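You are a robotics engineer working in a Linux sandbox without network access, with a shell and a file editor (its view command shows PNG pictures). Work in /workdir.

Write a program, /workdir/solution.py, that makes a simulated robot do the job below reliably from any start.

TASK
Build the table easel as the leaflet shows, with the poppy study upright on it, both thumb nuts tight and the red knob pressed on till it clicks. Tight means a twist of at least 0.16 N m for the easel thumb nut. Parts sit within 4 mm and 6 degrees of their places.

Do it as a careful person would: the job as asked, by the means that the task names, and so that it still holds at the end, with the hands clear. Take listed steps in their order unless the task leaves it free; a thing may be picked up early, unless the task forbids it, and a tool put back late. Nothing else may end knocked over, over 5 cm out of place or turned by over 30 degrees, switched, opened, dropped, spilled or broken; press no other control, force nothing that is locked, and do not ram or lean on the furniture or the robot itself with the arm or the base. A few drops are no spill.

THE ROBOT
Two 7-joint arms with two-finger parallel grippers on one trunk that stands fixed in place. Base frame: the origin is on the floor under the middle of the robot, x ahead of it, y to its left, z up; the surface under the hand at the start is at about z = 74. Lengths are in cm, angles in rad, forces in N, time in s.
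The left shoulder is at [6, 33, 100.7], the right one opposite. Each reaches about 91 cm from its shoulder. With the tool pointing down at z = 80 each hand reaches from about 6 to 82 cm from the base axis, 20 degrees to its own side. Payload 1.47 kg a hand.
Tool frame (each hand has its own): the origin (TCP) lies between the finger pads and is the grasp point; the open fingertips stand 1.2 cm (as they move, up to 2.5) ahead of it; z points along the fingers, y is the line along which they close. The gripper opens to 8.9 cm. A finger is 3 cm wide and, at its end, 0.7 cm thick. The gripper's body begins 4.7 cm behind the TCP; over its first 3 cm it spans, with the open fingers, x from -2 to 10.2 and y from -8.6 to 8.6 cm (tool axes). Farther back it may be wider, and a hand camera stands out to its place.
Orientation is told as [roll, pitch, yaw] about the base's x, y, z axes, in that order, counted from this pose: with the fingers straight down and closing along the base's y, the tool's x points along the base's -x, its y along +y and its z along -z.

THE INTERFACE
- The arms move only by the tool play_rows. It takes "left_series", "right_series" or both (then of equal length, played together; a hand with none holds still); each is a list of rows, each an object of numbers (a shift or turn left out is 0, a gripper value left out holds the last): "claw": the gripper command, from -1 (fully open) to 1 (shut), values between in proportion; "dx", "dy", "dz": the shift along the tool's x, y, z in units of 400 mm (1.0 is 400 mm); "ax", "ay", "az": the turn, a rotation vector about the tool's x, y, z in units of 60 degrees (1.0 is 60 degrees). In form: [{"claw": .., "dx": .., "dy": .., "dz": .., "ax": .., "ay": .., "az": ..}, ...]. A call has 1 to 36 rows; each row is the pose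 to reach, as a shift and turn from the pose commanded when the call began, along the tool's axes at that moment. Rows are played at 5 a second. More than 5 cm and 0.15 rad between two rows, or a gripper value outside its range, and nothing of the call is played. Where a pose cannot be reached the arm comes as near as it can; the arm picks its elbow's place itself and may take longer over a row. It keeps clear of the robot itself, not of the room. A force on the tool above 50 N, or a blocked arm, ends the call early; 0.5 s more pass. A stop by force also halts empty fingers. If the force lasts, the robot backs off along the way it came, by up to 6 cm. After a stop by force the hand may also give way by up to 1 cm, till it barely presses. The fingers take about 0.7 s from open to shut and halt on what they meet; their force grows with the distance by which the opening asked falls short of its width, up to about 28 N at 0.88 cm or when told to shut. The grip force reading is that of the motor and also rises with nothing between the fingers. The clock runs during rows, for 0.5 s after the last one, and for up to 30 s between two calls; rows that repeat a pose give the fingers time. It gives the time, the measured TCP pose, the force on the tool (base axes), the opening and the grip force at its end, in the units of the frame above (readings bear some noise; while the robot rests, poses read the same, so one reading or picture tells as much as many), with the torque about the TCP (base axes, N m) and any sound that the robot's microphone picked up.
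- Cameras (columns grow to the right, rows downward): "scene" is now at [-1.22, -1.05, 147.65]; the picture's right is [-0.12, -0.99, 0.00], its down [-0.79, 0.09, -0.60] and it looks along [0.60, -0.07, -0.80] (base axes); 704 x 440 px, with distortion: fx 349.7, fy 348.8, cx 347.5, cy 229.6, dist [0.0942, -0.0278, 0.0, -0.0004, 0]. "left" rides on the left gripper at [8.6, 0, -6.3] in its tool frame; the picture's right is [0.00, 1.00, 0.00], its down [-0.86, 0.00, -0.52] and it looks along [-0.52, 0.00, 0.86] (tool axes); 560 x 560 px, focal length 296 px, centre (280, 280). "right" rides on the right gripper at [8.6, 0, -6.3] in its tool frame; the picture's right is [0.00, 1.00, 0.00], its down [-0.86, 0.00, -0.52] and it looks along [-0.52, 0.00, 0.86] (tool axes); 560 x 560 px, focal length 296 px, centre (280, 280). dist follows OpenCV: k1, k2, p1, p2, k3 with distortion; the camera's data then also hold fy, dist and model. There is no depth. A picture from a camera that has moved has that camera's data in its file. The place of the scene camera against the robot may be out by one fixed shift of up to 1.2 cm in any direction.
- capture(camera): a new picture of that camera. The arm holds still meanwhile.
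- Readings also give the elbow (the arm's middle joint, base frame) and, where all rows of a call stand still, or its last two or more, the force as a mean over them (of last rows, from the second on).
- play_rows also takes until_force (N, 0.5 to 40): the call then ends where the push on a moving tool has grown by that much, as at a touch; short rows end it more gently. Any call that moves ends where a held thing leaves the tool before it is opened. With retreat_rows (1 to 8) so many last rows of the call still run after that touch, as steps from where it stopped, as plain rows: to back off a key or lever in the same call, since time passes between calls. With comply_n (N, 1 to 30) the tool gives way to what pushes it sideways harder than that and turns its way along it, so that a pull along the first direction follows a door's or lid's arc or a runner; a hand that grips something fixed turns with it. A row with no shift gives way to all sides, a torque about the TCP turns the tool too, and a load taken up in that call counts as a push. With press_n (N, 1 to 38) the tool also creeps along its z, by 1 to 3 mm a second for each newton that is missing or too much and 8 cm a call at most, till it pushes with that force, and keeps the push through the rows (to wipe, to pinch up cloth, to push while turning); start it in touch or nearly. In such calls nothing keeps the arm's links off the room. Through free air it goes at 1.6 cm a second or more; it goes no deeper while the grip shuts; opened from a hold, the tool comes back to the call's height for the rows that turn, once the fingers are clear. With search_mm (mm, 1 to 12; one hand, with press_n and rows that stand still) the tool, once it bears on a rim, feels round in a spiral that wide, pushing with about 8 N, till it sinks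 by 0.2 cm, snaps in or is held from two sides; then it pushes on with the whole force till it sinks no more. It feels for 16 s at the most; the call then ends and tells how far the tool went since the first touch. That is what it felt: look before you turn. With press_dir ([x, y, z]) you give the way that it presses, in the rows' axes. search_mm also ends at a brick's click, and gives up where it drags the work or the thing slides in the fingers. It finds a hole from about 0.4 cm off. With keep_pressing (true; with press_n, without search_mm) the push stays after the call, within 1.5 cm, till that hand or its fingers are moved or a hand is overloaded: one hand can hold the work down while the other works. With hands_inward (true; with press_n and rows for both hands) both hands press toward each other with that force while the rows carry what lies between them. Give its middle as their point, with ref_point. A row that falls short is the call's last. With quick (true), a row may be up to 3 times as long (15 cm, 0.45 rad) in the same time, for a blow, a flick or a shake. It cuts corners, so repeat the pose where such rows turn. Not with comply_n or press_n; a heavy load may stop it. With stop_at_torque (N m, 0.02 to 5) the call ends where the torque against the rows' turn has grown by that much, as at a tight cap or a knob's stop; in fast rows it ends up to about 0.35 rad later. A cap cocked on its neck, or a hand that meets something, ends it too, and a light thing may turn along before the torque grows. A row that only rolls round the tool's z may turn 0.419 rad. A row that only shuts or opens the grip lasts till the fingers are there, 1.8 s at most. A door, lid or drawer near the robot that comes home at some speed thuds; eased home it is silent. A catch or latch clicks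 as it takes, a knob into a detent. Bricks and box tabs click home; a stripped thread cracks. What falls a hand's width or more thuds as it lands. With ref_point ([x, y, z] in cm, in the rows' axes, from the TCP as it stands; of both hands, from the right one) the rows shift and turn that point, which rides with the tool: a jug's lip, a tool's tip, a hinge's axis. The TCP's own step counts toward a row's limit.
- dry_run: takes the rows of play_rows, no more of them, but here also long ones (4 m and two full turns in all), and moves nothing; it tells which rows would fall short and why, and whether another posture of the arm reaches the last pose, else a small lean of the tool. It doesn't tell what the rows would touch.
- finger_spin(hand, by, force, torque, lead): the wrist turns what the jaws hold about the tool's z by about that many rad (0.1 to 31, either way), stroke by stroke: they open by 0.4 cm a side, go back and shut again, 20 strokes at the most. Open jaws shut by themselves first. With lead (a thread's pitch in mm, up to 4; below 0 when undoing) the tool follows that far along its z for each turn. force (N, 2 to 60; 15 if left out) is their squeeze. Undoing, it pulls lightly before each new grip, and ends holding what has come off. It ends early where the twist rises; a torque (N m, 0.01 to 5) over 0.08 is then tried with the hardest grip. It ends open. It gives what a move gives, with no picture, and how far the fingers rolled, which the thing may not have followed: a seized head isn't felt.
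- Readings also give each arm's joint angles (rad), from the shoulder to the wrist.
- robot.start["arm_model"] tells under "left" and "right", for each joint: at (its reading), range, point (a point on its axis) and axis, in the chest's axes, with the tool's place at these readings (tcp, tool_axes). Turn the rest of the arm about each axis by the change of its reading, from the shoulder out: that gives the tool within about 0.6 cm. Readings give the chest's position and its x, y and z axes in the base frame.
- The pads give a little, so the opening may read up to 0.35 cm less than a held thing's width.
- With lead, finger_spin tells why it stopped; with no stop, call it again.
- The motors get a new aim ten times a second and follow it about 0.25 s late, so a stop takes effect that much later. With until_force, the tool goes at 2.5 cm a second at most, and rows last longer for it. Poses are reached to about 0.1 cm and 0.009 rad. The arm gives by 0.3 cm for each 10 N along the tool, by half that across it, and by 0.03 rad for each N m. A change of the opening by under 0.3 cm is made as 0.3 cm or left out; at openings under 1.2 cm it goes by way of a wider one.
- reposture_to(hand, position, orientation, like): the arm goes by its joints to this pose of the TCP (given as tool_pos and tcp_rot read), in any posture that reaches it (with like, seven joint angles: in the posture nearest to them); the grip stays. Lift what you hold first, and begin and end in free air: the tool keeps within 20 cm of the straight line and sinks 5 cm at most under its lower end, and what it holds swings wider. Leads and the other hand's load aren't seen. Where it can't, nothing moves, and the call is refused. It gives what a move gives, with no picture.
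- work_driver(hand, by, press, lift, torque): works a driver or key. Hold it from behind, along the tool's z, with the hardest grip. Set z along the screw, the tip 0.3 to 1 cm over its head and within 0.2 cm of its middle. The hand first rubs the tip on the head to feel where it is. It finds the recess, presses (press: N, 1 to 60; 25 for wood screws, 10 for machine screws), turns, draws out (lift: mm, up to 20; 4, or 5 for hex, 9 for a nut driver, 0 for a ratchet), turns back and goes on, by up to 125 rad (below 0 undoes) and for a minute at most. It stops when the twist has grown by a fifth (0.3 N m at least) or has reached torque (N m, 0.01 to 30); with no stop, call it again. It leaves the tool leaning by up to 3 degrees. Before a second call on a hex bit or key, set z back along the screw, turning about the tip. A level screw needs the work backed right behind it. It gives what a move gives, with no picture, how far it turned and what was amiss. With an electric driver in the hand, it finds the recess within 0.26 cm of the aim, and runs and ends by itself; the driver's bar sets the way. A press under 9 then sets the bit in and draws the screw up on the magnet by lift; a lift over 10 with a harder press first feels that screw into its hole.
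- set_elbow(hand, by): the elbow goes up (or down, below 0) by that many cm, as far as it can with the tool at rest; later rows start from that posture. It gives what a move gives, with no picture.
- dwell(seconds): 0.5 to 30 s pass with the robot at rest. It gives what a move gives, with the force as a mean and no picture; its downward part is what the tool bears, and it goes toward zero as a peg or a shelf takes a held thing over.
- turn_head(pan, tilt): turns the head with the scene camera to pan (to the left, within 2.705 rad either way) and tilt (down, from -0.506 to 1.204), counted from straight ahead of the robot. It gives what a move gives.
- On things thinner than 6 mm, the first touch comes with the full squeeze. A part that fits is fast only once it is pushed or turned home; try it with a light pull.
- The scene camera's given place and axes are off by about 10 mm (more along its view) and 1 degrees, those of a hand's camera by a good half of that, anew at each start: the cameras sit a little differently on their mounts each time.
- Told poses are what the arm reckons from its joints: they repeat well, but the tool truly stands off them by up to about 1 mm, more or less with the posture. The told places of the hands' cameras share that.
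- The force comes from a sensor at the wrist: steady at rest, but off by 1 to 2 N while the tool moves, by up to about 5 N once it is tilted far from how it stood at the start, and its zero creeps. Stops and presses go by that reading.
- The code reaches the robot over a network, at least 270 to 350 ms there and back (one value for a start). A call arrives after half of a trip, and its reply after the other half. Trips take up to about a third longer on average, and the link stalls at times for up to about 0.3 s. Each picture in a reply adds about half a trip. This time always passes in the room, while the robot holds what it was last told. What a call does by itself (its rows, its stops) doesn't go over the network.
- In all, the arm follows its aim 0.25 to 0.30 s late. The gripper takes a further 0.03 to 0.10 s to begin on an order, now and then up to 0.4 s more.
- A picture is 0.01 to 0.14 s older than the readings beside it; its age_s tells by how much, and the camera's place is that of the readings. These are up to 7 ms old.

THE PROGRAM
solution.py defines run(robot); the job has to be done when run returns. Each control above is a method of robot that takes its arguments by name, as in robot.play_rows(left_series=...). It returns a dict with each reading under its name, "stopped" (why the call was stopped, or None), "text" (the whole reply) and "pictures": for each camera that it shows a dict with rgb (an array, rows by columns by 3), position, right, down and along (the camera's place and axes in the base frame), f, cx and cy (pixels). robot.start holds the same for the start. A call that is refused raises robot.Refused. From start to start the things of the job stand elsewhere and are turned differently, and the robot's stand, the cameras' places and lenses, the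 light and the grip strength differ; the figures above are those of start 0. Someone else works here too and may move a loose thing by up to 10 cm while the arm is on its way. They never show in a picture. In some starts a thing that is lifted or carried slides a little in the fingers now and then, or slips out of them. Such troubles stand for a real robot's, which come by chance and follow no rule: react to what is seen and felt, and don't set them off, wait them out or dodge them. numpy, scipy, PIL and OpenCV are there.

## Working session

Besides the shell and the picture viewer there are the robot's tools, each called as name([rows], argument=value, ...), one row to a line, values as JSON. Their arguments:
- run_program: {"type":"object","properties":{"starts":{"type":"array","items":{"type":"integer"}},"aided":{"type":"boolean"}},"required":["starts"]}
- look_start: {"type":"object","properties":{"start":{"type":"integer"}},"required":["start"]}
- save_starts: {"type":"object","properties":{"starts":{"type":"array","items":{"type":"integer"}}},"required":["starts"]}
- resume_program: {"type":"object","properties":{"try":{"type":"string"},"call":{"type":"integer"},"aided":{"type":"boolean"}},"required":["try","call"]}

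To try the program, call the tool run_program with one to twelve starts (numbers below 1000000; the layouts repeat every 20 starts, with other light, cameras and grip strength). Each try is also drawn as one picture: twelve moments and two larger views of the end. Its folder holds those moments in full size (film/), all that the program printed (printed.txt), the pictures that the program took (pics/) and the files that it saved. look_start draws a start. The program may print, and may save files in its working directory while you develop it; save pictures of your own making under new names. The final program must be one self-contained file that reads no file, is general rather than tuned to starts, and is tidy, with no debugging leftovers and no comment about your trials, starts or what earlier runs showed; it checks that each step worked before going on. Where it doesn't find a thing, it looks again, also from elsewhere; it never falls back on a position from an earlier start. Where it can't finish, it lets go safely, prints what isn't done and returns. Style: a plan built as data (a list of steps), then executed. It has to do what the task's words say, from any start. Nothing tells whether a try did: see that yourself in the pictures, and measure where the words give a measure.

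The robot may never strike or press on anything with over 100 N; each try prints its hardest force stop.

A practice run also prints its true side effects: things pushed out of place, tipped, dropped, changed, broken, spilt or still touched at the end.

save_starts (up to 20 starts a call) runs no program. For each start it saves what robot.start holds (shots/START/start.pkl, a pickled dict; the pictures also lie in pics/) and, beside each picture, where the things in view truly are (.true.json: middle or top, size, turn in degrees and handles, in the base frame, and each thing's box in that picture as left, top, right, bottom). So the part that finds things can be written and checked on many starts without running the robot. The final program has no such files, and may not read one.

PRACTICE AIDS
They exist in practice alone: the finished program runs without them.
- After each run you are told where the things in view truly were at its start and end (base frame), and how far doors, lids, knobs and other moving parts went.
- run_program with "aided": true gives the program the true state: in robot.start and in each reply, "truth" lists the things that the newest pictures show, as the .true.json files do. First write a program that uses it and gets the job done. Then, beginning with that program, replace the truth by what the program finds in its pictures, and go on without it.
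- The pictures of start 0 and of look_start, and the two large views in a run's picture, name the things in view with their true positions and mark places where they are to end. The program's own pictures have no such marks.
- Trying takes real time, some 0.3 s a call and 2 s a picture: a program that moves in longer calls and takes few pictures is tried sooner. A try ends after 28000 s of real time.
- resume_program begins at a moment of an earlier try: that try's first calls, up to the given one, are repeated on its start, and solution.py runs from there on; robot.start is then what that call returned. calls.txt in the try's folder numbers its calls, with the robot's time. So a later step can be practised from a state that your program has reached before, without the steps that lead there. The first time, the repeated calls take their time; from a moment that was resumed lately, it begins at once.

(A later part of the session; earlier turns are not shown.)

```bash
cd /workdir; cat > z3.py <<'E'
from rp import *
r=Replay('019_start49'); b=r.state('left_pin'); print(b.scene.near_edge,b.site)
for n in (379,381): 
    e=r.L[n]; print(n,e[1],e[3].get('right_tool_pos'),e[2].get('position'))
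for s in range(40,52):
    r=Replay(f'019_start{s}'); b=r.state('stock'); print(s,round(b.scene.near_edge,1),[ (t.kind.name,round(t.T[0,3]-b.scene.near_edge)) for t in sorted(b.scene.known(),key=lambda t:t.T[0,3])[:7]])
E
python3 z3.py; cat fake.py; cat fk.sh; cat fdrop.py; cat devrun.py
```

```text
39.9 [54.  -4.  -0.3]
379 play_rows [46.0, 20.08, 84.64] None
381 reposture_to [43.89, 15.14, 99.46] [41.0303088963834, 10.690777331921865, 105.96764341690412]
40 34.8 [('rail', 2), ('upright', 4), ('washer', 6), ('washer', 7), ('tray', 7), ('pin', 8), ('pin', 9)]
41 24.6 [('upright', 3), ('rail', 4), ('upright', 6), ('mast', 7), ('pin', 8), ('pin', 8), ('tray', 8)]
42 29.7 [('rail', 4), ('mast', 7), ('nut', 8), ('washer', 10), ('washer', 10), ('tray', 11), ('beaker', 11)]
43 24.9 [('rail', 4), ('pin', 7), ('upright', 8), ('pin', 8), ('tray', 9), ('washer', 9), ('beaker', 9)]
44 39.9 [('upright', 4), ('nut', 6), ('rail', 7), ('upright', 9), ('mast', 10), ('beaker', 13), ('washer', 16)]
45 19.8 [('beaker', 1), ('nut', 3), ('upright', 5), ('rail', 6), ('mast', 7), ('pot', 8), ('pin', 10)]
46 29.7 [('knob', 2), ('mast', 4), ('rail', 6), ('upright', 8), ('upright', 8), ('nut', 10), ('pin', 10)]
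47 29.7 [('upright', 4), ('rail', 4), ('knob', 7), ('mast', 10), ('nut', 10), ('ledge', 12), ('washer', 14)]
48 29.7 [('rail', 4), ('upright', 5), ('mast', 8), ('nut', 9), ('ledge', 9), ('nut', 11), ('pin', 12)]
49 39.9 [('nut', 3), ('nut', 6), ('rail', 7), ('tray', 9), ('pin', 9), ('pin', 9), ('washer', 9)]
50 29.7 [('rail', 4), ('upright', 7), ('mast', 8), ('upright', 10), ('nut', 11), ('washer', 13), ('washer', 13)]
51 24.6 [('knob', 7), ('rail', 8), ('upright', 8), ('pin', 9), ('mast', 9), ('pin', 9), ('tray', 10)]
"""plans whole jobs against a kinematic stand-in for the robot, without pictures"""
from dev import *
import traceback
VERB=[0]; T0=[0.]
def LOG(*a):
    if VERB[0]>1 or VERB[0] and a[0] in('grasp','clearing','relay','base track','rehearsed','drag','seating','viewpoints','viewpoint failed:','====',"retire","TROUBLE"): print('   ',round(T0[0]),*[np.round(x,2).tolist() if isinstance(x,(float,np.ndarray,np.floating)) else x for x in a])
def SHOW(*a): return ''
exec(compile(source(),'all.py','exec')); open('all.py','w').write(source())
class Fake:
    class Refused(Exception): pass
    def __init__(s,start):
        s.start=start; s.state={k:v for k,v in start.items() if k not in('pictures','text')}; s.state['stopped']=None; s.state['text']=''; s.state['heard']='snap'; s.t=0; s.L={k:Linkage(start,k) for k in('left','right')}; s.short=0
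    def put(s,side,T,q):
        s.state[side+'_tool_pos']=T[:3,3].copy(); s.state[side+'_tcp_rot']=Rotation.from_matrix(T[:3,:3]@DOWN).as_euler('xyz'); s.state[side+'_joint angles']=q; T0[0]=s.t; return dict(s.state)
    def reposture_to(s,hand,position,orientation,like):
        s.t+=1.1+seconds(np.array(like),np.array(s.state[hand+'_joint angles']))
        return s.put(hand,pose(position,Rotation.from_euler('xyz',orientation).as_matrix()@DOWN),np.array(like))
    def play_rows(s,until_force=None,**k):
        side='left' if 'left_series' in k else 'right'; arm=s.b.arms[side=='right']; q=arm.joints[None]; rows=k[side+'_series']; s.t+=1+.2*len(rows)
        for r in rows:
            T=arm.aim@from_twist(np.array([r[c] for c in('dx','dy','dz','ax','ay','az')])*np.repeat([40,PI/3],3)); q,ok=s.L[side].follow(q,T[None])
            if not ok[0]: s.short+=1; print('      row falls short',side,T[:3,3].round(1),q.round(2)); break
        if 'claw' in r: s.state[side+'_opening']=max(4.45*(1-r['claw']),s.width if r['claw']>.99 else 0)
        return s.put(side,T,q[0])
    def finger_spin(s,hand,**k): s.t+=150; return dict(s.state,stopped='torque asked for')
class FB(Builder):
    def look(s,*arms): s.robot.t+=.4*len(arms); return []
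    def still_there(s,*a): return True
    def examine(s,*a): return True
    def grasp(s,thing,stance): s.robot.width=stance.grip.width; return super().grasp(thing,stance)
def job(n):
    r=Fake(load(n)); b=r.b=FB(r); b.robot=r; sc=b.scene; sc.measure=lambda views,things,*a,**k:[[] for t in things]; sc.confirms=lambda *a:True
    M,th,sc.bare,sc.top,sc.near_edge=pickle.load(open(f'v/scene{n}.pkl','rb'))
    for t,(name,T) in zip(sc.things,th): assert t.kind.name==name; t.set(T)
    sc.base.guess=Guess(sc.base.T); sc.base.offset=SAME
    t0=time.time(); events=[]
    sh=b.shift_thing
    def shift_thing(thing,*a): events.append(thing.kind.name); return sh(thing,*a)
    b.shift_thing=shift_thing
    dr=b.drag
    def drag(track): events.append('DRAG'); return dr(track)
    b.drag=drag
    try:
        for step in PLAN: LOG('====',step.name); b.do(step)
        res='ok'
    except (Trouble,Impasse) as e:
        res=f'{step.name}: {e}'
        if VERB[0]: traceback.print_exc(limit=-3)
    print(n,res,'| site',np.round(b.site,2) if b.site is not None else None,'t',round(r.t),'cpu',round(time.time()-t0),'short',r.short,events,flush=True)
    return b
def plot(b,label=''):
    S=5; im=np.full((100*S,130*S,3),255,np.uint8); P=lambda c:np.int32(np.c_[(55-c[:,1])*S,(105-c[:,0])*S])
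    ii,jj=np.nonzero(b.scene.bare); pts=P(np.c_[Chart.ORIGIN[0]+ii*.3,Chart.ORIGIN[1]+jj*.3]); ok=((pts>=0)&(pts<(130*S-2,100*S-2))).all(1)
    for d in((0,0),(0,1),(1,0),(1,1)): im[pts[ok,1]+d[0],pts[ok,0]+d[1]]=225
    for t in b.scene.known():
        for c in t.shape.hull.at(t.T).corners(): cv2.polylines(im,[cv2.convexHull(P(c))],True,(0,0,200) if t.carrier else (150,60,0),1,cv2.LINE_AA)
        if not t.carrier: cv2.putText(im,t.kind.name[:4],tuple(P(t.T[None,:3,3])[0]+(4,-4)),0,.35,(0,0,0),1)
    for a in b.arms:
        for c in a.boxes().corners(): cv2.polylines(im,[cv2.convexHull(P(c))],True,(0,170,0),1,cv2.LINE_AA)
    cv2.putText(im,label,(5,15),0,.5,(0,0,0),1); return im
if __name__=='__main__':
    a=sys.argv[1:]; VERB[0]=a.count('-v'); a=[int(x) for x in a if x!='-v']
    for n in a or [n for n in range(20) if os.path.exists(f'v/scene{n}.pkl')]: b=job(n); cv2.imwrite(f'v/fk{n}.png',plot(b,str(n)))
#!/bin/bash
# fake-plan layouts on both cores
cd /workdir; printf "%s\n" "$@" | xargs -P2 -I{} sh -c 'python3 fake.py {} 2>&1 | tail -3 | cut -c1-220' | sort -n
"""fake planner: each kind is dropped in each way of lying just before its step"""
from fake import *
import copy
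def trial(n,only):
    r=Fake(load(n)); b=r.b=FB(r); b.robot=r; sc=b.scene; sc.measure=lambda views,things,*a,**k:[[] for t in things]; sc.confirms=lambda *a:True
    M,th,sc.bare,sc.top,sc.near_edge=pickle.load(open(f'v/scene{n}.pkl','rb'))
    for t,(name,T) in zip(sc.things,th): t.set(T)
    rnd=np.random.default_rng(n); seen=set()
    for step in PLAN:
        kind=KINDS[step.kind]
        if step.kind not in seen and step.kind not in('base','study') and (not only or step.kind in only):
            seen.add(step.kind)
            for k,rest in enumerate(kind.rests):
                if k==0 and step.kind not in('pin','washer'): continue
                saved=[(t.carrier,t.guess and copy.copy(t.guess),t.offset,t.seat,t.level,t.exit) for t in sc.things],dict(b.built),dict(r.state)
                th=[t for t in sc.loose() if t.kind is kind][0]
                spots=[T for T in b.spots(th,Boxes()) if T[2,3]<75.6+3 and not any(np.allclose(T,s) for s in sc.slots(kind))]; T=spots[rnd.integers(min(len(spots),400))]@inv(kind.rests[0])
                th.set(T@turn(Z,rnd.uniform(0,6.3))@rest,level=False); t0=time.time(); s0=r.t; ev=[]
                ho=b.hand_over; b.hand_over=lambda a:(ev.append('H'),ho(a))
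                try: b.do(step); res='ok'
                except Impasse as e: res=str(e)
                del b.hand_over
                print(n,step.kind,k,th.T[:2,3].round(),res,ev,'t',round(r.t-s0),'cpu',round(time.time()-t0),flush=True)
                for t,s in zip(sc.things,saved[0]): t.carrier,t.guess,t.offset,t.seat,t.level,t.exit=s
                b.built=saved[1]; r.state=saved[2]
                for a in b.arms: a.read(r.state); a.aim=a.tool; a.load=None; a.engaged=False
        b.do(step)
        if step.kind in('pin','study','knob') and not only:
            for a in b.arms: b.inspect(a,b.built[step.name])
    b.stand_down()
VERB[0]=2*sys.argv.count('-v'); trial(int(sys.argv[1]),[a for a in sys.argv[2:] if a!='-v'])
# development harness, appended to the sources by mk.py
import pickle, time, traceback, os
_F = open("dbg.txt", "w"); _ROBOT = [None]; _N = [0]
def _fmt(x):
    if isinstance(x, np.ndarray): return np.array2string(x, precision=3, suppress_small=True, max_line_width=300).replace("\n", "")
    if isinstance(x, (float, np.floating)): return f"{x:.3f}"
    if isinstance(x, (tuple, list)): return "[" + " ".join(map(_fmt, x)) + "]"
    return str(x)
def LOG(*a):
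    r = _ROBOT[0]; _F.write(f"{r.n:4d} {r.t:6.1f} " + " ".join(map(_fmt, a)) + "\n"); _F.flush()
def SHOW(views, sightings):
    _N[0] += 1
    out = []
    for v in views:
        out.append((v.call, [(s.linearise([])[0].astype('f4'), s.miss.astype('f4'), s.trust.astype('f4')) for s in sightings if s.view is v and len(s)]))
    with open("show.pkl", "ab") as f: pickle.dump((_N[0], out), f)
    return f"#{_N[0]}"
_capture = Arm.capture
def _cap(self, other):
    if _ROBOT[0].t > 2700: raise Impasse("dev time limit")
    v = _capture(self, other); v.call = _ROBOT[0].n; return v
Arm.capture = _cap
def save_state(b, name):
    sc = b.scene; ref = lambda c: None if c is None else ('base' if c is sc.base else c.side)
    st = dict(things=[(ref(t.carrier), None if t.guess is None else (t.guess.T, t.guess.nominal), t.offset, t.seat) for t in sc.things],
              top=sc.top, bare=sc.bare, edge=sc.near_edge, site=b.site, built={k: sc.things.index(t) for k, t in b.built.items()},
              mounts=[a.mount.T for a in b.arms], model={**{k: _START[k] for k in ("arm_model", "chest position", "chest axes")}},
              pos=[_ROBOT[0].last[s + "_tool_pos"] for s in ("left", "right")], call=_ROBOT[0].n)
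    pickle.dump(st, open(f"state_{name.replace(' ', '_')}.pkl", "wb")); LOG("STATE", name)
def load_state(b, st):
    sc = b.scene
    for t, (c, g, o, seat) in zip(sc.things, st["things"]):
        t.carrier = sc.base if c == 'base' else None; t.offset = o; t.seat = seat
        if g is not None: t.guess = Guess(g[1]); t.guess.T = g[0]
    sc.top, sc.bare, sc.near_edge, b.site = st["top"], st["bare"], st["edge"], st["site"]
    b.built = {k: sc.things[i] for k, i in st["built"].items()}
    for a, T in zip(b.arms, st["mounts"]): a.mount.T = T if abs(T[:3, 3]).max() > 5 else CAMERA @ T
def run(robot):
    global _START
    robot = _ROBOT[0] = Logged(robot); st = None
    if RESUME:
        st = pickle.load(open(RESUME, "rb")); robot.start = {**st["model"], **robot.start}; robot.n = st["call"]
        robot.start["pictures"] = {s: dict(position=[0, 0, 0], right=X, down=Y, along=Z) for s in ("left", "right")}
    _START = robot.start
    b = Builder(robot); done = None
    try:
        if st: load_state(b, st)
        else: b.take_stock(); save_state(b, "stock")
        for step in PLAN:
            if step.name in b.built: continue
            LOG("==== STEP", step.name)
            b.do(step); done = step.name; save_state(b, step.name)
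            if step.name == UNTIL: break
    except (Trouble, Impasse) as e:
        LOG("GAVE UP", traceback.format_exc()); print("trouble:", e)
    except Exception as e:
        LOG("CRASH", traceback.format_exc()); print("crash:", repr(e))
    if not UNTIL:
        try: b.stand_down()
        except Exception as e: LOG("CRASH", traceback.format_exc()); print("crash:", repr(e))
    print("done up to", done, "t", robot.t, "wall", round(time.time() - robot.t0))
```

```bash
cd /workdir; cat > e3.py <<'E'
from ed import *
# --- clicks
sub('e_arm.py','''        self.engaged = False    # whether it has brought its load to the easel and must stay there
''','''        self.engaged = False    # whether it has brought its load to the easel and must stay there
        self.clicked = False    # whether its load has been heard to click into place
''')
sub('e_arm.py','''        if self.load and "left the tool" in''','''        self.clicked |= any(word in str(self.reply.get("heard")) for word in ("click", "snap"))
        if self.load and "left the tool" in''')
sub('i_handle.py','''                arm.load, arm.grip = thing, grip
''','''                arm.load, arm.grip, arm.clicked = thing, grip, False
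''')
sub('j_build.py','''    def at(self, depth, line):''','''    def past(self, depth):
        return self.depth() > depth or self.arm.clicked

    def at(self, depth, line):''')
sub('j_build.py','''                if self.depth() > enough:
                    return
''','''                if self.past(enough):
                    return
''')
between('j_build.py','        if rubbing and self.depth() < self.INSIDE:','class Builder','''        if not rubbing:
            self.probe(0.6, self.INSIDE, 3, (0.12, 0.24), self.at_gate)
        elif not self.past(self.INSIDE):
            self.arm.press(self.way, 8, search_mm=3)
            LOG("felt", self.arm.tool[:3, 3] - self.at_gate[:3, 3])
        return self.past(self.INSIDE)

    def slide(self, depth, enough, force, step=0.1):
        """Pushes on to a depth. A part that binds too soon is pushed harder if the table backs
        that, and then eased this way and that."""
        if not self.past(depth - 0.05):
            self.push(depth, force, step)
        if not self.past(enough):
            self.push(depth, force * (1 + abs(self.way[2])), step)
        self.probe(depth, enough, force, [0.08], self.arm.aim, step)
        return self.past(enough - 0.3)


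''')
between('j_build.py','        for force in (20, 30, 38):','    def put_in','''        for force in (20, 30):
            if not stance.arm.clicked:
                thrust.push(2.2, force, 0.15)
                LOG("CLICK", stance.arm.tool[:3, 3], stance.arm.force, stance.arm.reply.get("heard"))
        if not stance.arm.clicked:
            raise Trouble("the knob does not click")

''')
# --- nut
sub('f_parts.py','''def cup_shape(''','''def nut_shape():
    shape = Shape().rod(1.17, 0.37, 1.3).rod(0.55, 0, 0.37, ends=(True, False))
    return shape.ring(0 * Z, -Z, 0.3, hole=True).ring(1.3 * Z, Z, 0.3, hole=True)


def cup_shape(''')
between('f_parts.py','def disc_shape','def nut_shape','''def washer_shape():
    return Shape().rod(1.0, 0, 0.3).ring(0 * Z, -Z, 0.34, hole=True).ring(0.3 * Z, Z, 0.34, hole=True)


''')
between('f_parts.py','def slanted(','@dataclass(eq=False)\nclass Kind','''def slanted(point, side, width, top=Z):
    """Grips from between a side and the top, to turn a part that lies with one of them up so that
    the other is."""
    return (grips([point], -side, (top,), width, {-0.6: SPARE})
            + grips([point], -side, (-top,), width, {0.98: SPARE}))


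''')
between('f_parts.py','    Kind("nut"','    Kind("pin"','''    Kind("nut", nut_shape(), "brass", (
        grips([(0, 0, 0.25)], -Z, (X,), 2.35, {0: 0, **FAR}, corner=True)
        + slanted((-1.0, 0, 1.2), X, 2.35) + slanted((-1.0, 0, 0.25), X, 2.35, -Z)),
        (SAME, ON_BACK, OVER), axis=Z),
    Kind("washer", washer_shape(), "white", (
        grips([(0, 0, -0.2)], -Z, (X,), 2.0, {0: 0}, play=0.4)
        + grips([(0, 0, 0.15)], -Z, (X,), 2.0, {0: 3}, play=0.4, dip=0.35)),
        turns=(SAME, shift(0, 0, 0.3) @ OVER), axis=Z),
''')
sub('f_parts.py','''        + grips([(0, -2.6, -0.32)], -Z, (Y, -Y), 0.8, {0: SPARE}, play=0.5)),''',
'''        + grips([(0, y, -0.2) for y in (-3.1, -2.5, 0)], -Z, (Y, -Y), 0.8, {0: SPARE}, play=0.4,
                dip=0.3)),''')
sub('f_parts.py','''    """The tool's pose in a part's frame, the part's width there, and how unwelcome the grip is."""''',
'''    """The tool's pose in a part's frame, the part's width there, how unwelcome the grip is, how
    far each finger opens, and how much farther the fingertips feel for what the part lies on."""''')
sub('f_parts.py','''    play: float = 0.7
''','''    play: float = 0.7
    dip: float = 0.0
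''')
sub('f_parts.py','play=0.7, corner=False):','play=0.7, dip=0.0, corner=False):')
sub('f_parts.py','Grip(T, width, cost + extra, play))','Grip(T, width, cost + extra, play, dip))')
sub('f_parts.py','''        shape.mark("white", side, 18.2 * Z, 18.7 * Z, 19.2 * Z)
''','''        shape.mark("white", side, 18.2 * Z, 18.7 * Z, 19.2 * Z)
    for side in (-X, X):
        shape.mark("beech", side, 0.8 * side + 5.6 * Z)
''')
sub('i_handle.py','''        if arm.move(goal, step=0.5, until_force=5) and self.still_there(arm, thing):
            arm.set_fingers(0)
''','''        arm.move(goal, step=0.5, until_force=5)
        if gap(goal, arm.tool)[0] < 0.3 and self.still_there(arm, thing):
            if grip.dip:
                arm.move(goal @ shift(0, 0, grip.dip), step=0.07, until_force=2)
            arm.set_fingers(0)
''')
sub('j_build.py','beyond=-0.3) for side','beyond=-0.45) for side')
# --- fit: a shape may look a little larger or smaller than it is
sub('d_vision.py','''                H += J.T @ (weight[:, None] * J)
                b += J.T @ (weight * s.miss)
''','''                outward = pixels - pixels.mean(0)
                swell = (outward * normals).sum(1) / (np.sqrt(outward.var(0).sum()) + 1)
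                terms = np.column_stack([J, swell, s.miss])
                M = terms.T @ (weight[:, None] * terms)
                M -= np.outer(M[-2], M[-2]) / (M[-2, -2] + 1 / s.SWELL ** 2)
                H += M[:-2, :-2]
                b += M[:-2, -1]
''')
sub('d_vision.py','''    STEP = 4.0
    FAINT = 0.02
''','''    STEP = 4.0      # pixels between the points
    SWELL = 0.25    # pixels by which a shape may look larger or smaller than it is
    FAINT = 0.02
''')
sub('j_build.py','''            total += np.linalg.inv(np.linalg.inv(known).sum(0))
''','''            depth = 0.012 * (points - eye)
            total += np.linalg.inv(np.linalg.inv(known).sum(0) + depth[:, None] * depth[..., None])
''')
# --- measure
sub('g_scene.py','(0.012, 0.012 * wide, 0.012), 0)','(0.012, 0.021 * wide - 0.009, 0.012), 0)')
sub('g_scene.py','''            shares = np.array([support(s) if in_view(s) else self.SURE for s in seen])
''','''            shares = np.array([support(s) if in_view(s) else 1.0 for s in seen])
''')
sub('g_scene.py','''            if shares.min() >= self.SURE:
                break
            bounds = bounds * np.where(shares < self.SURE, 3, 1)
''','''            if (shares >= wanted).all():
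                break
            bounds = bounds * np.where(shares < wanted, 3, 1)
''')
sub('g_scene.py','''        before = [g.T for g in guesses]
''','''        before = [g.T for g in guesses]
        wanted = [self.SURE + 0.12 * isinstance(t.carrier, Arm) for t in things]
''')
sub('g_scene.py','''        if support(seen) > (0.55 if gap(before, thing.guess.T)[0] < 0.7 else 0.68):
            return True
''','''        distance, angle = gap(before, thing.guess.T)
        jump = distance + angle * thing.kind.half.max()
        if jump < 2 and support(seen) > (0.55 if jump < 0.7 else 0.68):
            return True
''')
E
python3 e3.py; grep -n "shares" src/g_scene.py
```

```text
235:            shares = np.array([support(s) if in_view(s) else 1.0 for s in seen])
236:            results.append((shares.sum() - 0.06 * np.log(bounds).sum(), seen, [g.T for g in guesses]))
237:            if (shares >= wanted).all():
239:            bounds = bounds * np.where(shares < wanted, 3, 1)
```

```bash
cd /workdir; cat > e3.py <<'E'
from ed import *
between('g_scene.py','    def measure(','    def confirms','''    def measure(self, views, things, earlier=(), adjust=True):
        """Fits the things to the views and to earlier sightings of them, and gives the new
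        sightings of each. A thing that they do not bear out is sought within wider bounds.
        Between several views the hands' poses are adjusted as well."""
        drifts = list({view.drift: None for view in views + [s.view for s in earlier]})
        drifts = drifts * (adjust and len(drifts) > 1)
        guesses, bounds, results = [t.guess for t in things] + drifts, np.ones(len(things)), []
        before = [g.T for g in guesses]
        wanted = np.array([self.SURE + 0.12 * isinstance(t.carrier, Arm) for t in things])
        counts = np.array([sum(map(len, self.sightings(thing, views))) for thing in things])
        for _ in range(3):
            for guess, T in zip(guesses, before):
                guess.T = T
            for thing, wide in zip(things, bounds):
                thing.doubt(wide)
            for drift in drifts:
                drift.doubt(*DRIFT, 0)
            seen = [self.sightings(thing, views) for thing in things]
            rough = [(v.drift, 4 * v.drift.cov) for v in views if v.drift in drifts]
            rough += [(thing.guess, thing.guess.cov) for thing in things[::-1]]
            fit(sum(seen, list(earlier)), guesses, rough)
            LOG("measured", [(t.kind.name, [len(x) for x in s], round(support(s), 2)) for t, s in zip(things, seen)], bounds.max(), SHOW(views, sum(seen, [])))
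            shares = np.array([support(s, 0.85 * count) for s, count in zip(seen, counts)])
            shares = np.where(counts < 15, wanted, shares)
            merit = shares.sum() - 0.06 * np.log(bounds).sum()
            results.append((merit, seen, [g.T for g in guesses]))
            if (shares >= wanted).all():
                break
            bounds = bounds * np.where(shares < wanted, 3, 1)
        _, seen, poses = max(results, key=lambda result: result[0])
        for guess, T in zip(guesses, poses):
            guess.T = T
        return seen

''')
between('d_vision.py','def support(sightings):','def in_view','''def support(sightings, fewest=0):
    """The share of the expected edge points, or of so many, that the pictures bear out."""
    return sum(s.support() for s in sightings) / max(sum(map(len, sightings)), fewest, 12)


''')
sub('g_scene.py','''    def find(self, thing, views, anyhow=False, least=0.0):
        """Looks for a thing all over the table, lying in its usual way or anyhow. It is taken as
        found if enough speaks for it, and at least the given share of its edges."""''','''    def find(self, thing, views, how=AS_USUAL, least=0.0):
        """Looks for a thing all over the table. It is taken as found if enough speaks for it, and
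        at least the given share of its edges."""''')
sub('g_scene.py','''        rests = kind.rests if anyhow else kind.rests[:1]
''','''        rests, anyhow = kind.rests[:1] if how == AS_USUAL else kind.rests, how == ANYHOW
''')
sub('g_scene.py','''class Scene:
''','''AS_USUAL, ON_ANY_SIDE, ANYHOW = range(3)    # how a thing that is sought may lie


class Scene:
''')
sub('g_scene.py','def take_stock(self, views, anyhow):','def take_stock(self, views, how):')
sub('g_scene.py','self.find(thing, views, anyhow):','self.find(thing, views, how):')
sub('g_scene.py','self.find(thing, views, bool(thing.kind.grips), self.SURE)','self.find(thing, views, ANYHOW if thing.kind.grips else AS_USUAL, self.SURE)')
sub('i_handle.py','scene.take_stock(views, anyhow=aside < 0)','scene.take_stock(views, ANYHOW if aside < 0 else AS_USUAL)')
sub('i_handle.py','if scene.find(thing, views, anyhow=more is not list, least=least):','if scene.find(thing, views, ON_ANY_SIDE if more is list else ANYHOW, least):')
sub('i_handle.py','self.views_round(thing.T[:3, 3]), True, 0.6)','self.views_round(thing.T[:3, 3]), ANYHOW, 0.6)')
# --- base check, escalation
sub('j_build.py','''    def examine(self, step, thing, finished=True):''','''    def check_base(self):
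        """Finds the base anew unless both cameras' pictures agree with it; gives pictures."""
        base, views = self.scene.base, self.look(*self.arms)
        if not in_view(self.scene.sightings(base, views)) or self.scene.confirms(views, base):
            return views
        self.relocate(base, base.T[:3, 3])
        return self.look(*self.arms)

    def examine(self, step, thing, finished=True):''')
sub('j_build.py','self.scene, self.look(*self.arms), list(self.arms)','self.scene, self.check_base(), list(self.arms)')
between('j_build.py','    def recover(self):','    def stand_down','''    def recover(self, thorough):
        """Backs both hands off and finds out where things are after a mishap."""
        scene, near = self.scene, self.scene.base.T[:3, 3]
        for arm in self.arms:
            if arm.load and not self.still_holds(arm):
                arm.load.guess, arm.load.carrier, near = None, None, arm.load.T[:3, 3]
                arm.load = None
            arm.engaged = False
            self.withdraw(arm, 1.5)
            self.spread(arm)
        self.check_base()
        for thing in scene.things:
            if not thing.guess:
                self.relocate(thing, near)
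        if thorough:
            scene.review(self.survey(), [])

    def do(self, step):
        """Carries out a step, starting it afresh after a mishap."""
        reasons = []
        while len(reasons) < 6:
            try:
                if reasons:
                    self.recover(thorough=reasons[-1] in reasons[:-1] or "stopped" in reasons[-1])
                self.place_base()
                if step.name not in self.built:
                    self.put_in(step)
                return
            except Trouble as trouble:
                LOG("TROUBLE", trouble)
                reasons.append(str(trouble))
        raise Impasse(reasons[-1])

''')
sub('j_build.py','arm.load.guess, arm.load.carrier, near = None, None, arm.load.T[:3, 3]\n                arm.load = None','near = arm.load.T[:3, 3]\n                arm.load.guess, arm.load.carrier, arm.load = None, None, None')
# --- carrying over the table
sub('h_motion.py','''        passable = functools.cache(''','''        if arm.load:
            middles = (nodes[:, None] + nodes).reshape(-1, 7) / 2
            risk = self.exposure(arm, middles).reshape(costs.shape)
            costs *= 1 + 2 * risk + risk.diagonal() + risk.diagonal()[:, None]
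        passable = functools.cache(''')
sub('h_motion.py','''    def route(self, arm, q, obstacles):
        """The quickest clear list of postures that leads to q, or None."""''','''    def exposure(self, arm, q):
        """For each posture, how near the load is to being carried off the table top: 0 to 1."""
        kind = arm.load.kind
        x, _, z, _ = (arm.linkage.forward(q)[0] @ arm.load.local @ np.r_[kind.middle, 1]).T
        margin = x - self.scene.near_edge - 0.4 * kind.half.max() - 0.25 * (z - TABLE)
        return 1 / (1 + np.exp(margin / 2.5))

    def route(self, arm, q, obstacles):
        """The quickest clear list of postures that leads to q, or None. Loads stay over the
        table where they can."""''')
sub('h_motion.py','8 * Z + 12 * inward, -5 * T[:3, 2]]','8 * Z + 12 * inward, -5 * T[:3, 2], 10 * Z + 8 * X]')
# --- setting down
between('i_handle.py','    def spots(','    def hand_over','''    def spots(self, thing, keep_out, rest):
        """Free places for a thing in holders and on the table, the likeliest to serve first."""
        scene, kind = self.scene, thing.kind
        x, y = np.mgrid[scene.near_edge + 3:78:3, -51:40:3].reshape(2, -1)
        points = np.column_stack([x, y, np.full(len(x), TABLE)])
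        reach = np.min([np.linalg.norm((points - arm.linkage.shoulder)[:, :2], axis=1)
                        for arm in self.arms], 0)
        cost = (0.03 * np.linalg.norm(points - thing.T[:3, 3], axis=1) + ((reach - 46) / 14) ** 2
                + 2 * np.exp((scene.near_edge - x) / 7))
        yaws = [0] if kind.stands_round(rest) else np.arange(12) * PI / 6
        places = np.array([pose(p) @ turn(Z, yaw) for p in points for yaw in yaws])
        poses, body = places @ rest, kind.shape.body
        gaps = np.minimum(body.gaps(poses, scene.boxes([thing])), body.gaps(poses, keep_out) + 1.0)
        a, b, _ = abs(body.at(rest).corners()).max((0, 1)) + 2
        floor = np.mgrid[-a:a:int(2 * a) * 1j, -b:b:int(2 * b) * 1j, 0:1].reshape(3, -1)
        cells = Chart.cells((places[:, :3, :3] @ floor + places[:, :3, 3:]).transpose(0, 2, 1))
        cells = np.clip(cells, 0, np.array(Chart.SIZE) - 1)
        free = scene.bare[cells[..., 0], cells[..., 1]].all(1) & (gaps > 1.3)
        cost = np.repeat(cost, len(yaws)) + 0.5 * (3 - gaps) + self.random.uniform(0, 0.6, len(poses))
        order = np.argsort(cost + 3 * (body.gaps(poses, self.work_room) < 0))
        others = [t.T[:3, 3] for t in scene.known([thing]) if t.kind is kind]
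        slots = [T for T in scene.slots(kind) if all(np.linalg.norm(T[:3, 3] - p) > 1.5 for p in others)]
        return slots + list(poses[order[free[order]]])

    def putting(self, thing, nows, laters, keep_out):
        """A stance, if there is one, for setting a thing down with one of the wishes in nows, such
        that one of those in laters can take it up again. A thing that is upside down may be set
        on its side."""
        kind, turns, things = thing.kind, thing.kind.turns, self.scene.boxes([thing])
        size = 24 if len(turns) < 8 else 4
        halfway = [(rest, self.wishes(kind)) for rest in kind.rests[1:2]
                   if kind.stands_round(thing.T) and rest[2, 2] > thing.T[2, 2] + 0.5]
        for rest, wishes in [(kind.rests[0], laters)] + halfway:
            spots = self.spots(thing, keep_out, rest)
            for first in range(0, min(len(spots), 16 * size), size):
                parts = np.array([T @ spin for T in spots[first:first + size] for spin in turns])
                puts, again = self.stances(nows, self.ABOVE @ parts, thing.LIFT, things), {}
                for s in self.stances(wishes, parts, thing.LIFT, things)[::-1] if puts else []:
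                    again[s.tag // len(turns)] = s.cost + wishes[s.arm, s.grip]
                options = [(s.cost + nows[s.arm, s.grip] + again[s.tag // len(turns)], s)
                           for s in puts if s.tag // len(turns) in again]
                if options:
                    return min(options, key=lambda option: option[0])[1]
        return None

''')
sub('f_parts.py','''    def settled(self, T):''','''    def stands_round(self, T):
        """Whether it is round about the vertical in a pose."""
        return self.axis is not None and abs(T[2, :3] @ self.axis) > 0.9

    def settled(self, T):''')
sub('g_scene.py','if kind.axis is not None and abs(rest[2, :3] @ kind.axis) > 0.9:','if kind.stands_round(rest):')
E
python3 e3.py
python3 - <<'E'
import re
s=open('/workdir/fake.py').read()
s=s.replace("""    def reposture_to(s,hand,position,orientation,like):
""","""    def hit(s,side,q,what):
        arm=s.b.arms[side=='right']; o=s.b.other(arm); things=[t for t in s.b.scene.things if t.guess and t is not arm.load and not(t.carrier is not None and t.carrier is arm.load)]
        tools=s.L[side].forward(q)[0]
        for name,B in [(t.kind.name,t.shape.hull.at(t.T)) for t in things]+[('room',s.b.scene.room()),('other',o.boxes())]:
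            g=min(arm.hand().gaps(tools,B).min(),s.L[side].gaps(q,B).min())
            if g<0.0: s.hits.append((what,name,round(float(g),2)))
    def reposture_to(s,hand,position,orientation,like):
        s.hit(hand,np.linspace(s.state[hand+'_joint angles'],like,30),'swing')
        arm=s.b.arms[hand=='right']
        if arm.load: s.risk+=s.b.exposure(arm,np.linspace(arm.joints,like,10)).mean()*(1.1+seconds(np.array(like),arm.joints)); s.carry+=1.1+seconds(np.array(like),arm.joints)
""").replace("s.short=0\n","s.short=0; s.hits=[]; s.risk=s.carry=0\n").replace("'short',r.short,events","'short',r.short,'risk %.0f/%.0f'%(r.risk,r.carry),r.hits,events").replace("    def examine(s,*a): return True\n","    def examine(s,*a): return True\n    def check_base(s): return []\n")
open('/workdir/fake.py','w').write(s)
s=open('/workdir/fdrop.py').read()
s=s.replace("b.spots(th,Boxes())","b.spots(th,Boxes(),kind.rests[0])")
open('/workdir/fdrop.py','w').write(s)
E
sed -i 's/cut -c1-220/cut -c1-300/' fk.sh; time ./fk.sh $(ls v/scene*.pkl | tr -dc '0-9\n')
```

```text
      row falls short left [ 53.5 -13.   98.4] [[ 0.68  1.06  0.1   0.45  0.09  1.83 -2.09]]
      row falls short left [ 53.6 -13.5  98.4] [[ 0.69  1.01  0.08  0.45  0.1   1.81 -2.09]]
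      row falls short right [ 37.5 -23.9  83.3] [[ 0.12 -0.4   0.13  3.   -0.75  0.16 -2.04]]
0 ok | site [59.   -4.   -0.15] t 1041 cpu 21 short 0 risk 2/98 [] ['ledge', 'DRAG', 'brace', 'brace', 'nut', 'clamp']
1 ok | site [ 51.5 -10.    0.3] t 1031 cpu 21 short 0 risk 2/90 [] ['ledge', 'brace', 'DRAG', 'brace']
2 ok | site [56.5 -7.   0. ] t 973 cpu 19 short 1 risk 1/78 [] ['ledge', 'brace', 'DRAG']
3 ok | site [ 54. -10.   0.] t 924 cpu 17 short 0 risk 1/70 [] ['DRAG', 'brace']
4 ok | site [56.5 -4.   0. ] t 1034 cpu 20 short 0 risk 2/94 [] ['ledge', 'rail', 'DRAG', 'brace', 'brace', 'clamp', 'knob']
5 ok | site [54.   -4.   -0.15] t 953 cpu 21 short 0 risk 1/82 [] ['DRAG', 'brace']
6 ok | site [54.  -7.   0.3] t 962 cpu 20 short 0 risk 1/80 [] ['ledge', 'DRAG', 'brace']
7 ok | site [51.5  -7.   -0.15] t 1041 cpu 22 short 0 risk 3/90 [] ['ledge', 'brace', 'DRAG', 'brace', 'clamp']
8 ok | site [54.   -7.   -0.15] t 950 cpu 20 short 0 risk 2/75 [] ['DRAG', 'brace', 'ledge']
9 ok | site [54.  -4.  -0.3] t 1037 cpu 20 short 0 risk 4/94 [] ['ledge', 'rail', 'DRAG', 'brace', 'brace', 'clamp']
10 ok | site [59.  -7.  -0.3] t 993 cpu 20 short 0 risk 1/77 [] ['DRAG', 'brace']
11 ok | site [56.5 -4.   0. ] t 936 cpu 18 short 0 risk 1/71 [] ['ledge', 'DRAG']
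12 ok | site [49.  -7.   0.3] t 997 cpu 20 short 0 risk 1/75 [] ['ledge', 'DRAG', 'brace', 'brace']
14 ok | site [54.  2.  0.] t 1027 cpu 20 short 0 risk 5/90 [] ['ledge', 'rail', 'brace', 'DRAG', 'brace']
15 ok | site [ 51.5 -10.    0. ] t 983 cpu 20 short 0 risk 1/76 [('swing', 'other', -1.05)] ['ledge', 'DRAG', 'brace']
16 ok | site [54. -4.  0.] t 1127 cpu 22 short 0 risk 3/98 [] ['ledge', 'brace', 'beaker', 'DRAG', 'DRAG', 'brace', 'clamp', 'knob']
17 ok | site [59.  -7.  -0.3] t 938 cpu 18 short 0 risk 1/73 [] ['DRAG', 'brace']
18 ok | site [59.  -4.  -0.3] t 987 cpu 18 short 0 risk 2/86 [] ['DRAG', 'brace']
19 ok | site [ 56.5 -10.    0.3] t 975 cpu 20 short 3 risk 1/83 [('swing', 'other', -0.04), ('swing', 'other', -0.04)] ['DRAG']
real	3m22.438s
user	6m19.477s
sys	0m3.666s
```

```bash
cd /workdir; sed -i "s/if g<0.0: s.hits.append((what,name,round(float(g),2)))/if g<0.0: s.hits.append((what,name,round(float(g),2))); LOG('====','HIT',side,name,np.minimum(arm.hand().gaps(tools,B),s.L[side].gaps(q,B)).round(1))/" fake.py; (python3 fake.py 15 -v 2>&1 | grep -B4 -A2 "HIT" | cut -c1-260) & (python3 fake.py 19 -v 2>&1 | grep -B3 -A1 -E "HIT|short" | cut -c1-260); wait
```

```text
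    372 viewpoints 95 31 [1.47, 1.49, 1.55]
    385 viewpoints 220 31 [3.15, 3.19, 3.45]
    400 ==== right washer
    400 grasp washer left 0 0.46 [32.95, -30.51, 77.85]
    404 ==== HIT left other [3.0, 3.0, 3.0, 3.0, 3.0, 3.0, 3.0, 3.0, 3.0, 3.0, 3.0, 3.0, 3.0, 3.0, 3.0, 3.0, 3.0, 2.8, 2.1, 1.5, 1.4, 1.3, 1.1, 1.0, 0.8, 0.7, 0.2, -0.3, -0.8, -1.1]
    413 seating left 0.75 (0, 0, 4)
    418 viewpoints 92 31 [2.85, 3.01, 3.03]
    134 viewpoints 33 31 [2.06, 2.11, 2.11]
    153 ==== right pin
    153 grasp pin right 0 2.91 [33.72, -26.48, 77.62]
      row falls short right [ 33.7 -26.5  81. ] [[-0.59 -0.37  0.53  2.96 -1.84 -0.23 -1.33]]
    164 seating right 1.01 (0, -6.4, 0)
--
    214 grasp ledge left 1 0.27 [39.42, 0.7, 76.67]
    227 seating left 0.59 (0, 0, 16)
    236 viewpoints 105 31 [2.02, 2.31, 2.39]
      row falls short left [ 53.6 -13.5  98.4] [[ 0.69  1.01  0.08  0.45  0.1   1.81 -2.09]]
      row falls short left [ 53.5 -13.   98.4] [[ 0.68  1.06  0.1   0.45  0.09  1.83 -2.09]]
    256 ==== mast
--
    366 viewpoints 113 31 [2.27, 2.61, 2.68]
    380 ==== left washer
    380 grasp washer left 0 0.64 [37.26, -30.17, 77.86]
    386 ==== HIT left other [3.0, 3.0, 3.0, 3.0, 3.0, 3.0, 3.0, 3.0, 3.0, 3.0, 3.0, 3.0, 3.0, 3.0, 3.0, 3.0, 3.0, 3.0, 3.0, 3.0, 3.0, 3.0, 3.0, 3.0, 3.0, 3.0, 3.0, 2.2, 0.4, -0.0]
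    397 seating left 0.73 (0, 0, 4)
    397 ==== HIT left other [-0.0, 0.1, 0.2, 0.9, 1.7, 2.5, 3.0, 3.0, 3.0, 3.0, 3.0, 3.0, 3.0, 3.0, 3.0, 3.0, 3.0, 3.0, 3.0, 3.0, 3.0, 3.0, 3.0, 3.0, 3.0, 3.0, 3.0, 3.0, 3.0, 3.0]
    400 viewpoints 105 31 [3.25, 3.41, 3.44]
--
    950 grasp beaker right 1 0.44 [37.79, -56.53, 79.4]
    960 seating right 0.33 (0, -1, 5)
    964 viewpoints 4 5 [1.05, 1.7, 1.98]
19 ok | site [ 56.5 -10.    0.3] t 975 cpu 20 short 3 risk 1/83 [('swing', 'other', -0.04), ('swing', 'other', -0.04)] ['DRAG']
```

```bash
cd /workdir; cat > e3.py <<'E'
from ed import *
between('h_motion.py','        needed = arm.linkage.links(q[None]) + arm.hand().at(goal) + (needed','    def attempt_travel','''        there = arm.linkage.links(q[None]) + arm.hand().at(goal)
        crowded = (there + needed).touch(other.boxes(), 2.5) and not other.engaged
        if crowded or not self.go(arm, goal, q):
            if not other.engaged:
                self.retire(other, there + needed)
            if there.touch(other.boxes()) or not self.go(arm, goal, q):
                raise NoWay(f"there is no clear way for the {arm.side} arm")
        self.spread(arm)

''')
sub('h_motion.py','def travel(self, arm, goal, q, needed=None, opening=WIDE_OPEN):','def travel(self, arm, goal, q, needed=Boxes(), opening=WIDE_OPEN):')
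between('h_motion.py','    def retire(','    def withdraw','''    def retire(self, arm, taken=Boxes(), first_try=True):
        """Takes an arm to its own side, out of the taken room; the other goes first if it bars
        the way."""
        self.withdraw(arm)
        obstacles = self.obstacles(arm) + self.other(arm).boxes() + taken.grown(1.5)
        for x, y, z in ((32, 44, 108), (27, 58, 112), (15, 66, 116)):
            spot = pose((x, np.sign(arm.linkage.shoulder[1]) * y, z), DOWN)
            if gap(spot, arm.tool)[0] < 3 and not arm.boxes().touch(taken, 2.5):
                return
            tools = np.array([spot @ turn(Z, k * PI / 6) for k in range(12)])
            q, costs = self.postures(arm, tools, obstacles)
            costs[arm.hand().gaps(tools, obstacles) < 1] = np.inf
            best = np.argmin(costs + 0.3 * seconds(q, arm.joints))
            if costs[best] < np.inf and self.go(arm, tools[best], q[best]):
                return
        if not first_try or self.other(arm).engaged:
            raise NoWay(f"the {arm.side} arm cannot make way")
        self.retire(self.other(arm), first_try=False)
        self.withdraw(arm, 2.5)
        self.retire(arm, taken, False)

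''')
sub('j_build.py','self.retire(self.other(arm))\n        if self.grasp(base','self.retire(self.other(arm), swept.grown(6))\n        if self.grasp(base')
sub('j_build.py','            self.retire(watcher)','            self.retire(watcher, taken)')
E
python3 e3.py; ./fk.sh 15 19 3 8; (python3 fdrop.py 3 nut pin washer 2>&1 | cut -c1-200) & (python3 fdrop.py 6 nut pin washer 2>&1 | cut -c1-200); wait
```

```text
      row falls short left [ 53.5 -13.   98.4] [[ 0.68  1.06  0.1   0.45  0.09  1.83 -2.09]]
      row falls short left [ 53.6 -13.5  98.4] [[ 0.69  1.01  0.08  0.45  0.1   1.81 -2.09]]
3 ok | site [ 54. -10.   0.] t 924 cpu 17 short 0 risk 1/70 [] ['DRAG', 'brace']
8 ok | site [54.   -7.   -0.15] t 950 cpu 19 short 0 risk 2/75 [] ['DRAG', 'brace', 'ledge']
15 ok | site [ 51.5 -10.    0. ] t 981 cpu 18 short 0 risk 1/76 [] ['ledge', 'DRAG', 'brace']
19 ok | site [ 56.5 -10.    0.3] t 953 cpu 17 short 3 risk 1/77 [] ['DRAG']
3 pin 0 [62. -8.] ok [] t 61 cpu 1
3 washer 0 [62. -8.] ok [] t 37 cpu 1
3 nut 1 [ 61. -31.] no hand can get at the nut [] t 138 cpu 1
3 nut 2 [58. 32.] ok [] t 214 cpu 1
6 pin 0 [61. -3.] ok [] t 70 cpu 1
6 washer 0 [61. -3.] ok [] t 34 cpu 1
6 nut 1 [61. -3.] ok [] t 208 cpu 1
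6 nut 2 [54. 38.] ok [] t 215 cpu 1
```

```bash
cd /workdir; cat > z4.py <<'E'
from fake import *
# how often can a thing lying in each rest be taken (and set upright) at random places on the table?
n=int(sys.argv[1]); r=Fake(load(n)); b=r.b=FB(r); b.robot=r; sc=b.scene
M,th,sc.bare,sc.top,sc.near_edge=pickle.load(open(f'v/scene{n}.pkl','rb'))
for t,(name,T) in zip(sc.things,th): t.set(T)
rnd=np.random.default_rng(0)
for name in sys.argv[2:]:
    kind=KINDS[name]; t=sc.every(name)[0]; T0_=t.T.copy()
    for k,rest in enumerate(kind.rests):
        res=[]
        for i in range(40):
            while 1:
                T=shift(*(T0_[:2,3]+rnd.normal(size=2)*4),TABLE)@turn(Z,rnd.uniform(0,7))@rest
                if not kind.shape.body.at(T).touch(sc.boxes([t]),0.05) and T[0,3]>sc.near_edge+1: break
            t.set(T,level=False); p=b.picks(t,b.wishes(kind))
            res.append(len(p)>0)
        print(n,name,k,T0_[:2,3].round(),np.mean(res))
    t.set(T0_)
E
(for n in 3 6 9; do python3 z4.py $n nut knob brace clamp pot beaker; done > v/a.txt) & (for n in 0 1 12; do python3 z4.py $n nut knob brace clamp pot beaker; done > v/b.txt); wait; cat v/a.txt v/b.txt | awk '{k=$2" "$3; a[k]=a[k]" "$NF} END{for(k in a) print k,a[k]}' | sort
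```

```text
beaker 0  1.0 1.0 1.0 1.0 1.0 1.0
beaker 1  0.9 0.775 0.525 0.875 0.95 0.45
beaker 2  1.0 1.0 1.0 1.0 1.0 1.0
brace 0  1.0 0.95 0.825 0.925 0.975 0.9
brace 1  0.35 0.3 0.1 0.25 0.375 0.2
brace 2  0.45 0.5 0.1 0.4 0.325 0.3
brace 3  0.525 0.725 0.55 0.675 0.75 0.55
clamp 0  1.0 1.0 0.8 0.9 1.0 1.0
clamp 1  1.0 1.0 0.125 0.7 1.0 1.0
clamp 2  0.6 0.675 0.175 0.5 0.7 0.45
clamp 3  0.45 0.775 0.05 0.35 0.7 0.525
clamp 4  0.575 0.8 0.275 0.3 0.75 0.7
clamp 5  0.775 0.8 0.325 0.4 0.825 0.6
knob 0  1.0 1.0 1.0 1.0 0.95 1.0
knob 1  0.9 0.85 0.3 0.775 0.275 0.4
nut 0  1.0 1.0 1.0 1.0 1.0 0.95
nut 1  0.7 0.975 0.875 0.9 0.75 0.725
nut 2  1.0 1.0 1.0 1.0 0.975 0.95
pot 0  1.0 1.0 1.0 1.0 1.0 1.0
pot 1  0.575 0.55 0.525 0.725 0.625 0.575
pot 2  1.0 1.0 1.0 1.0 1.0 1.0
```

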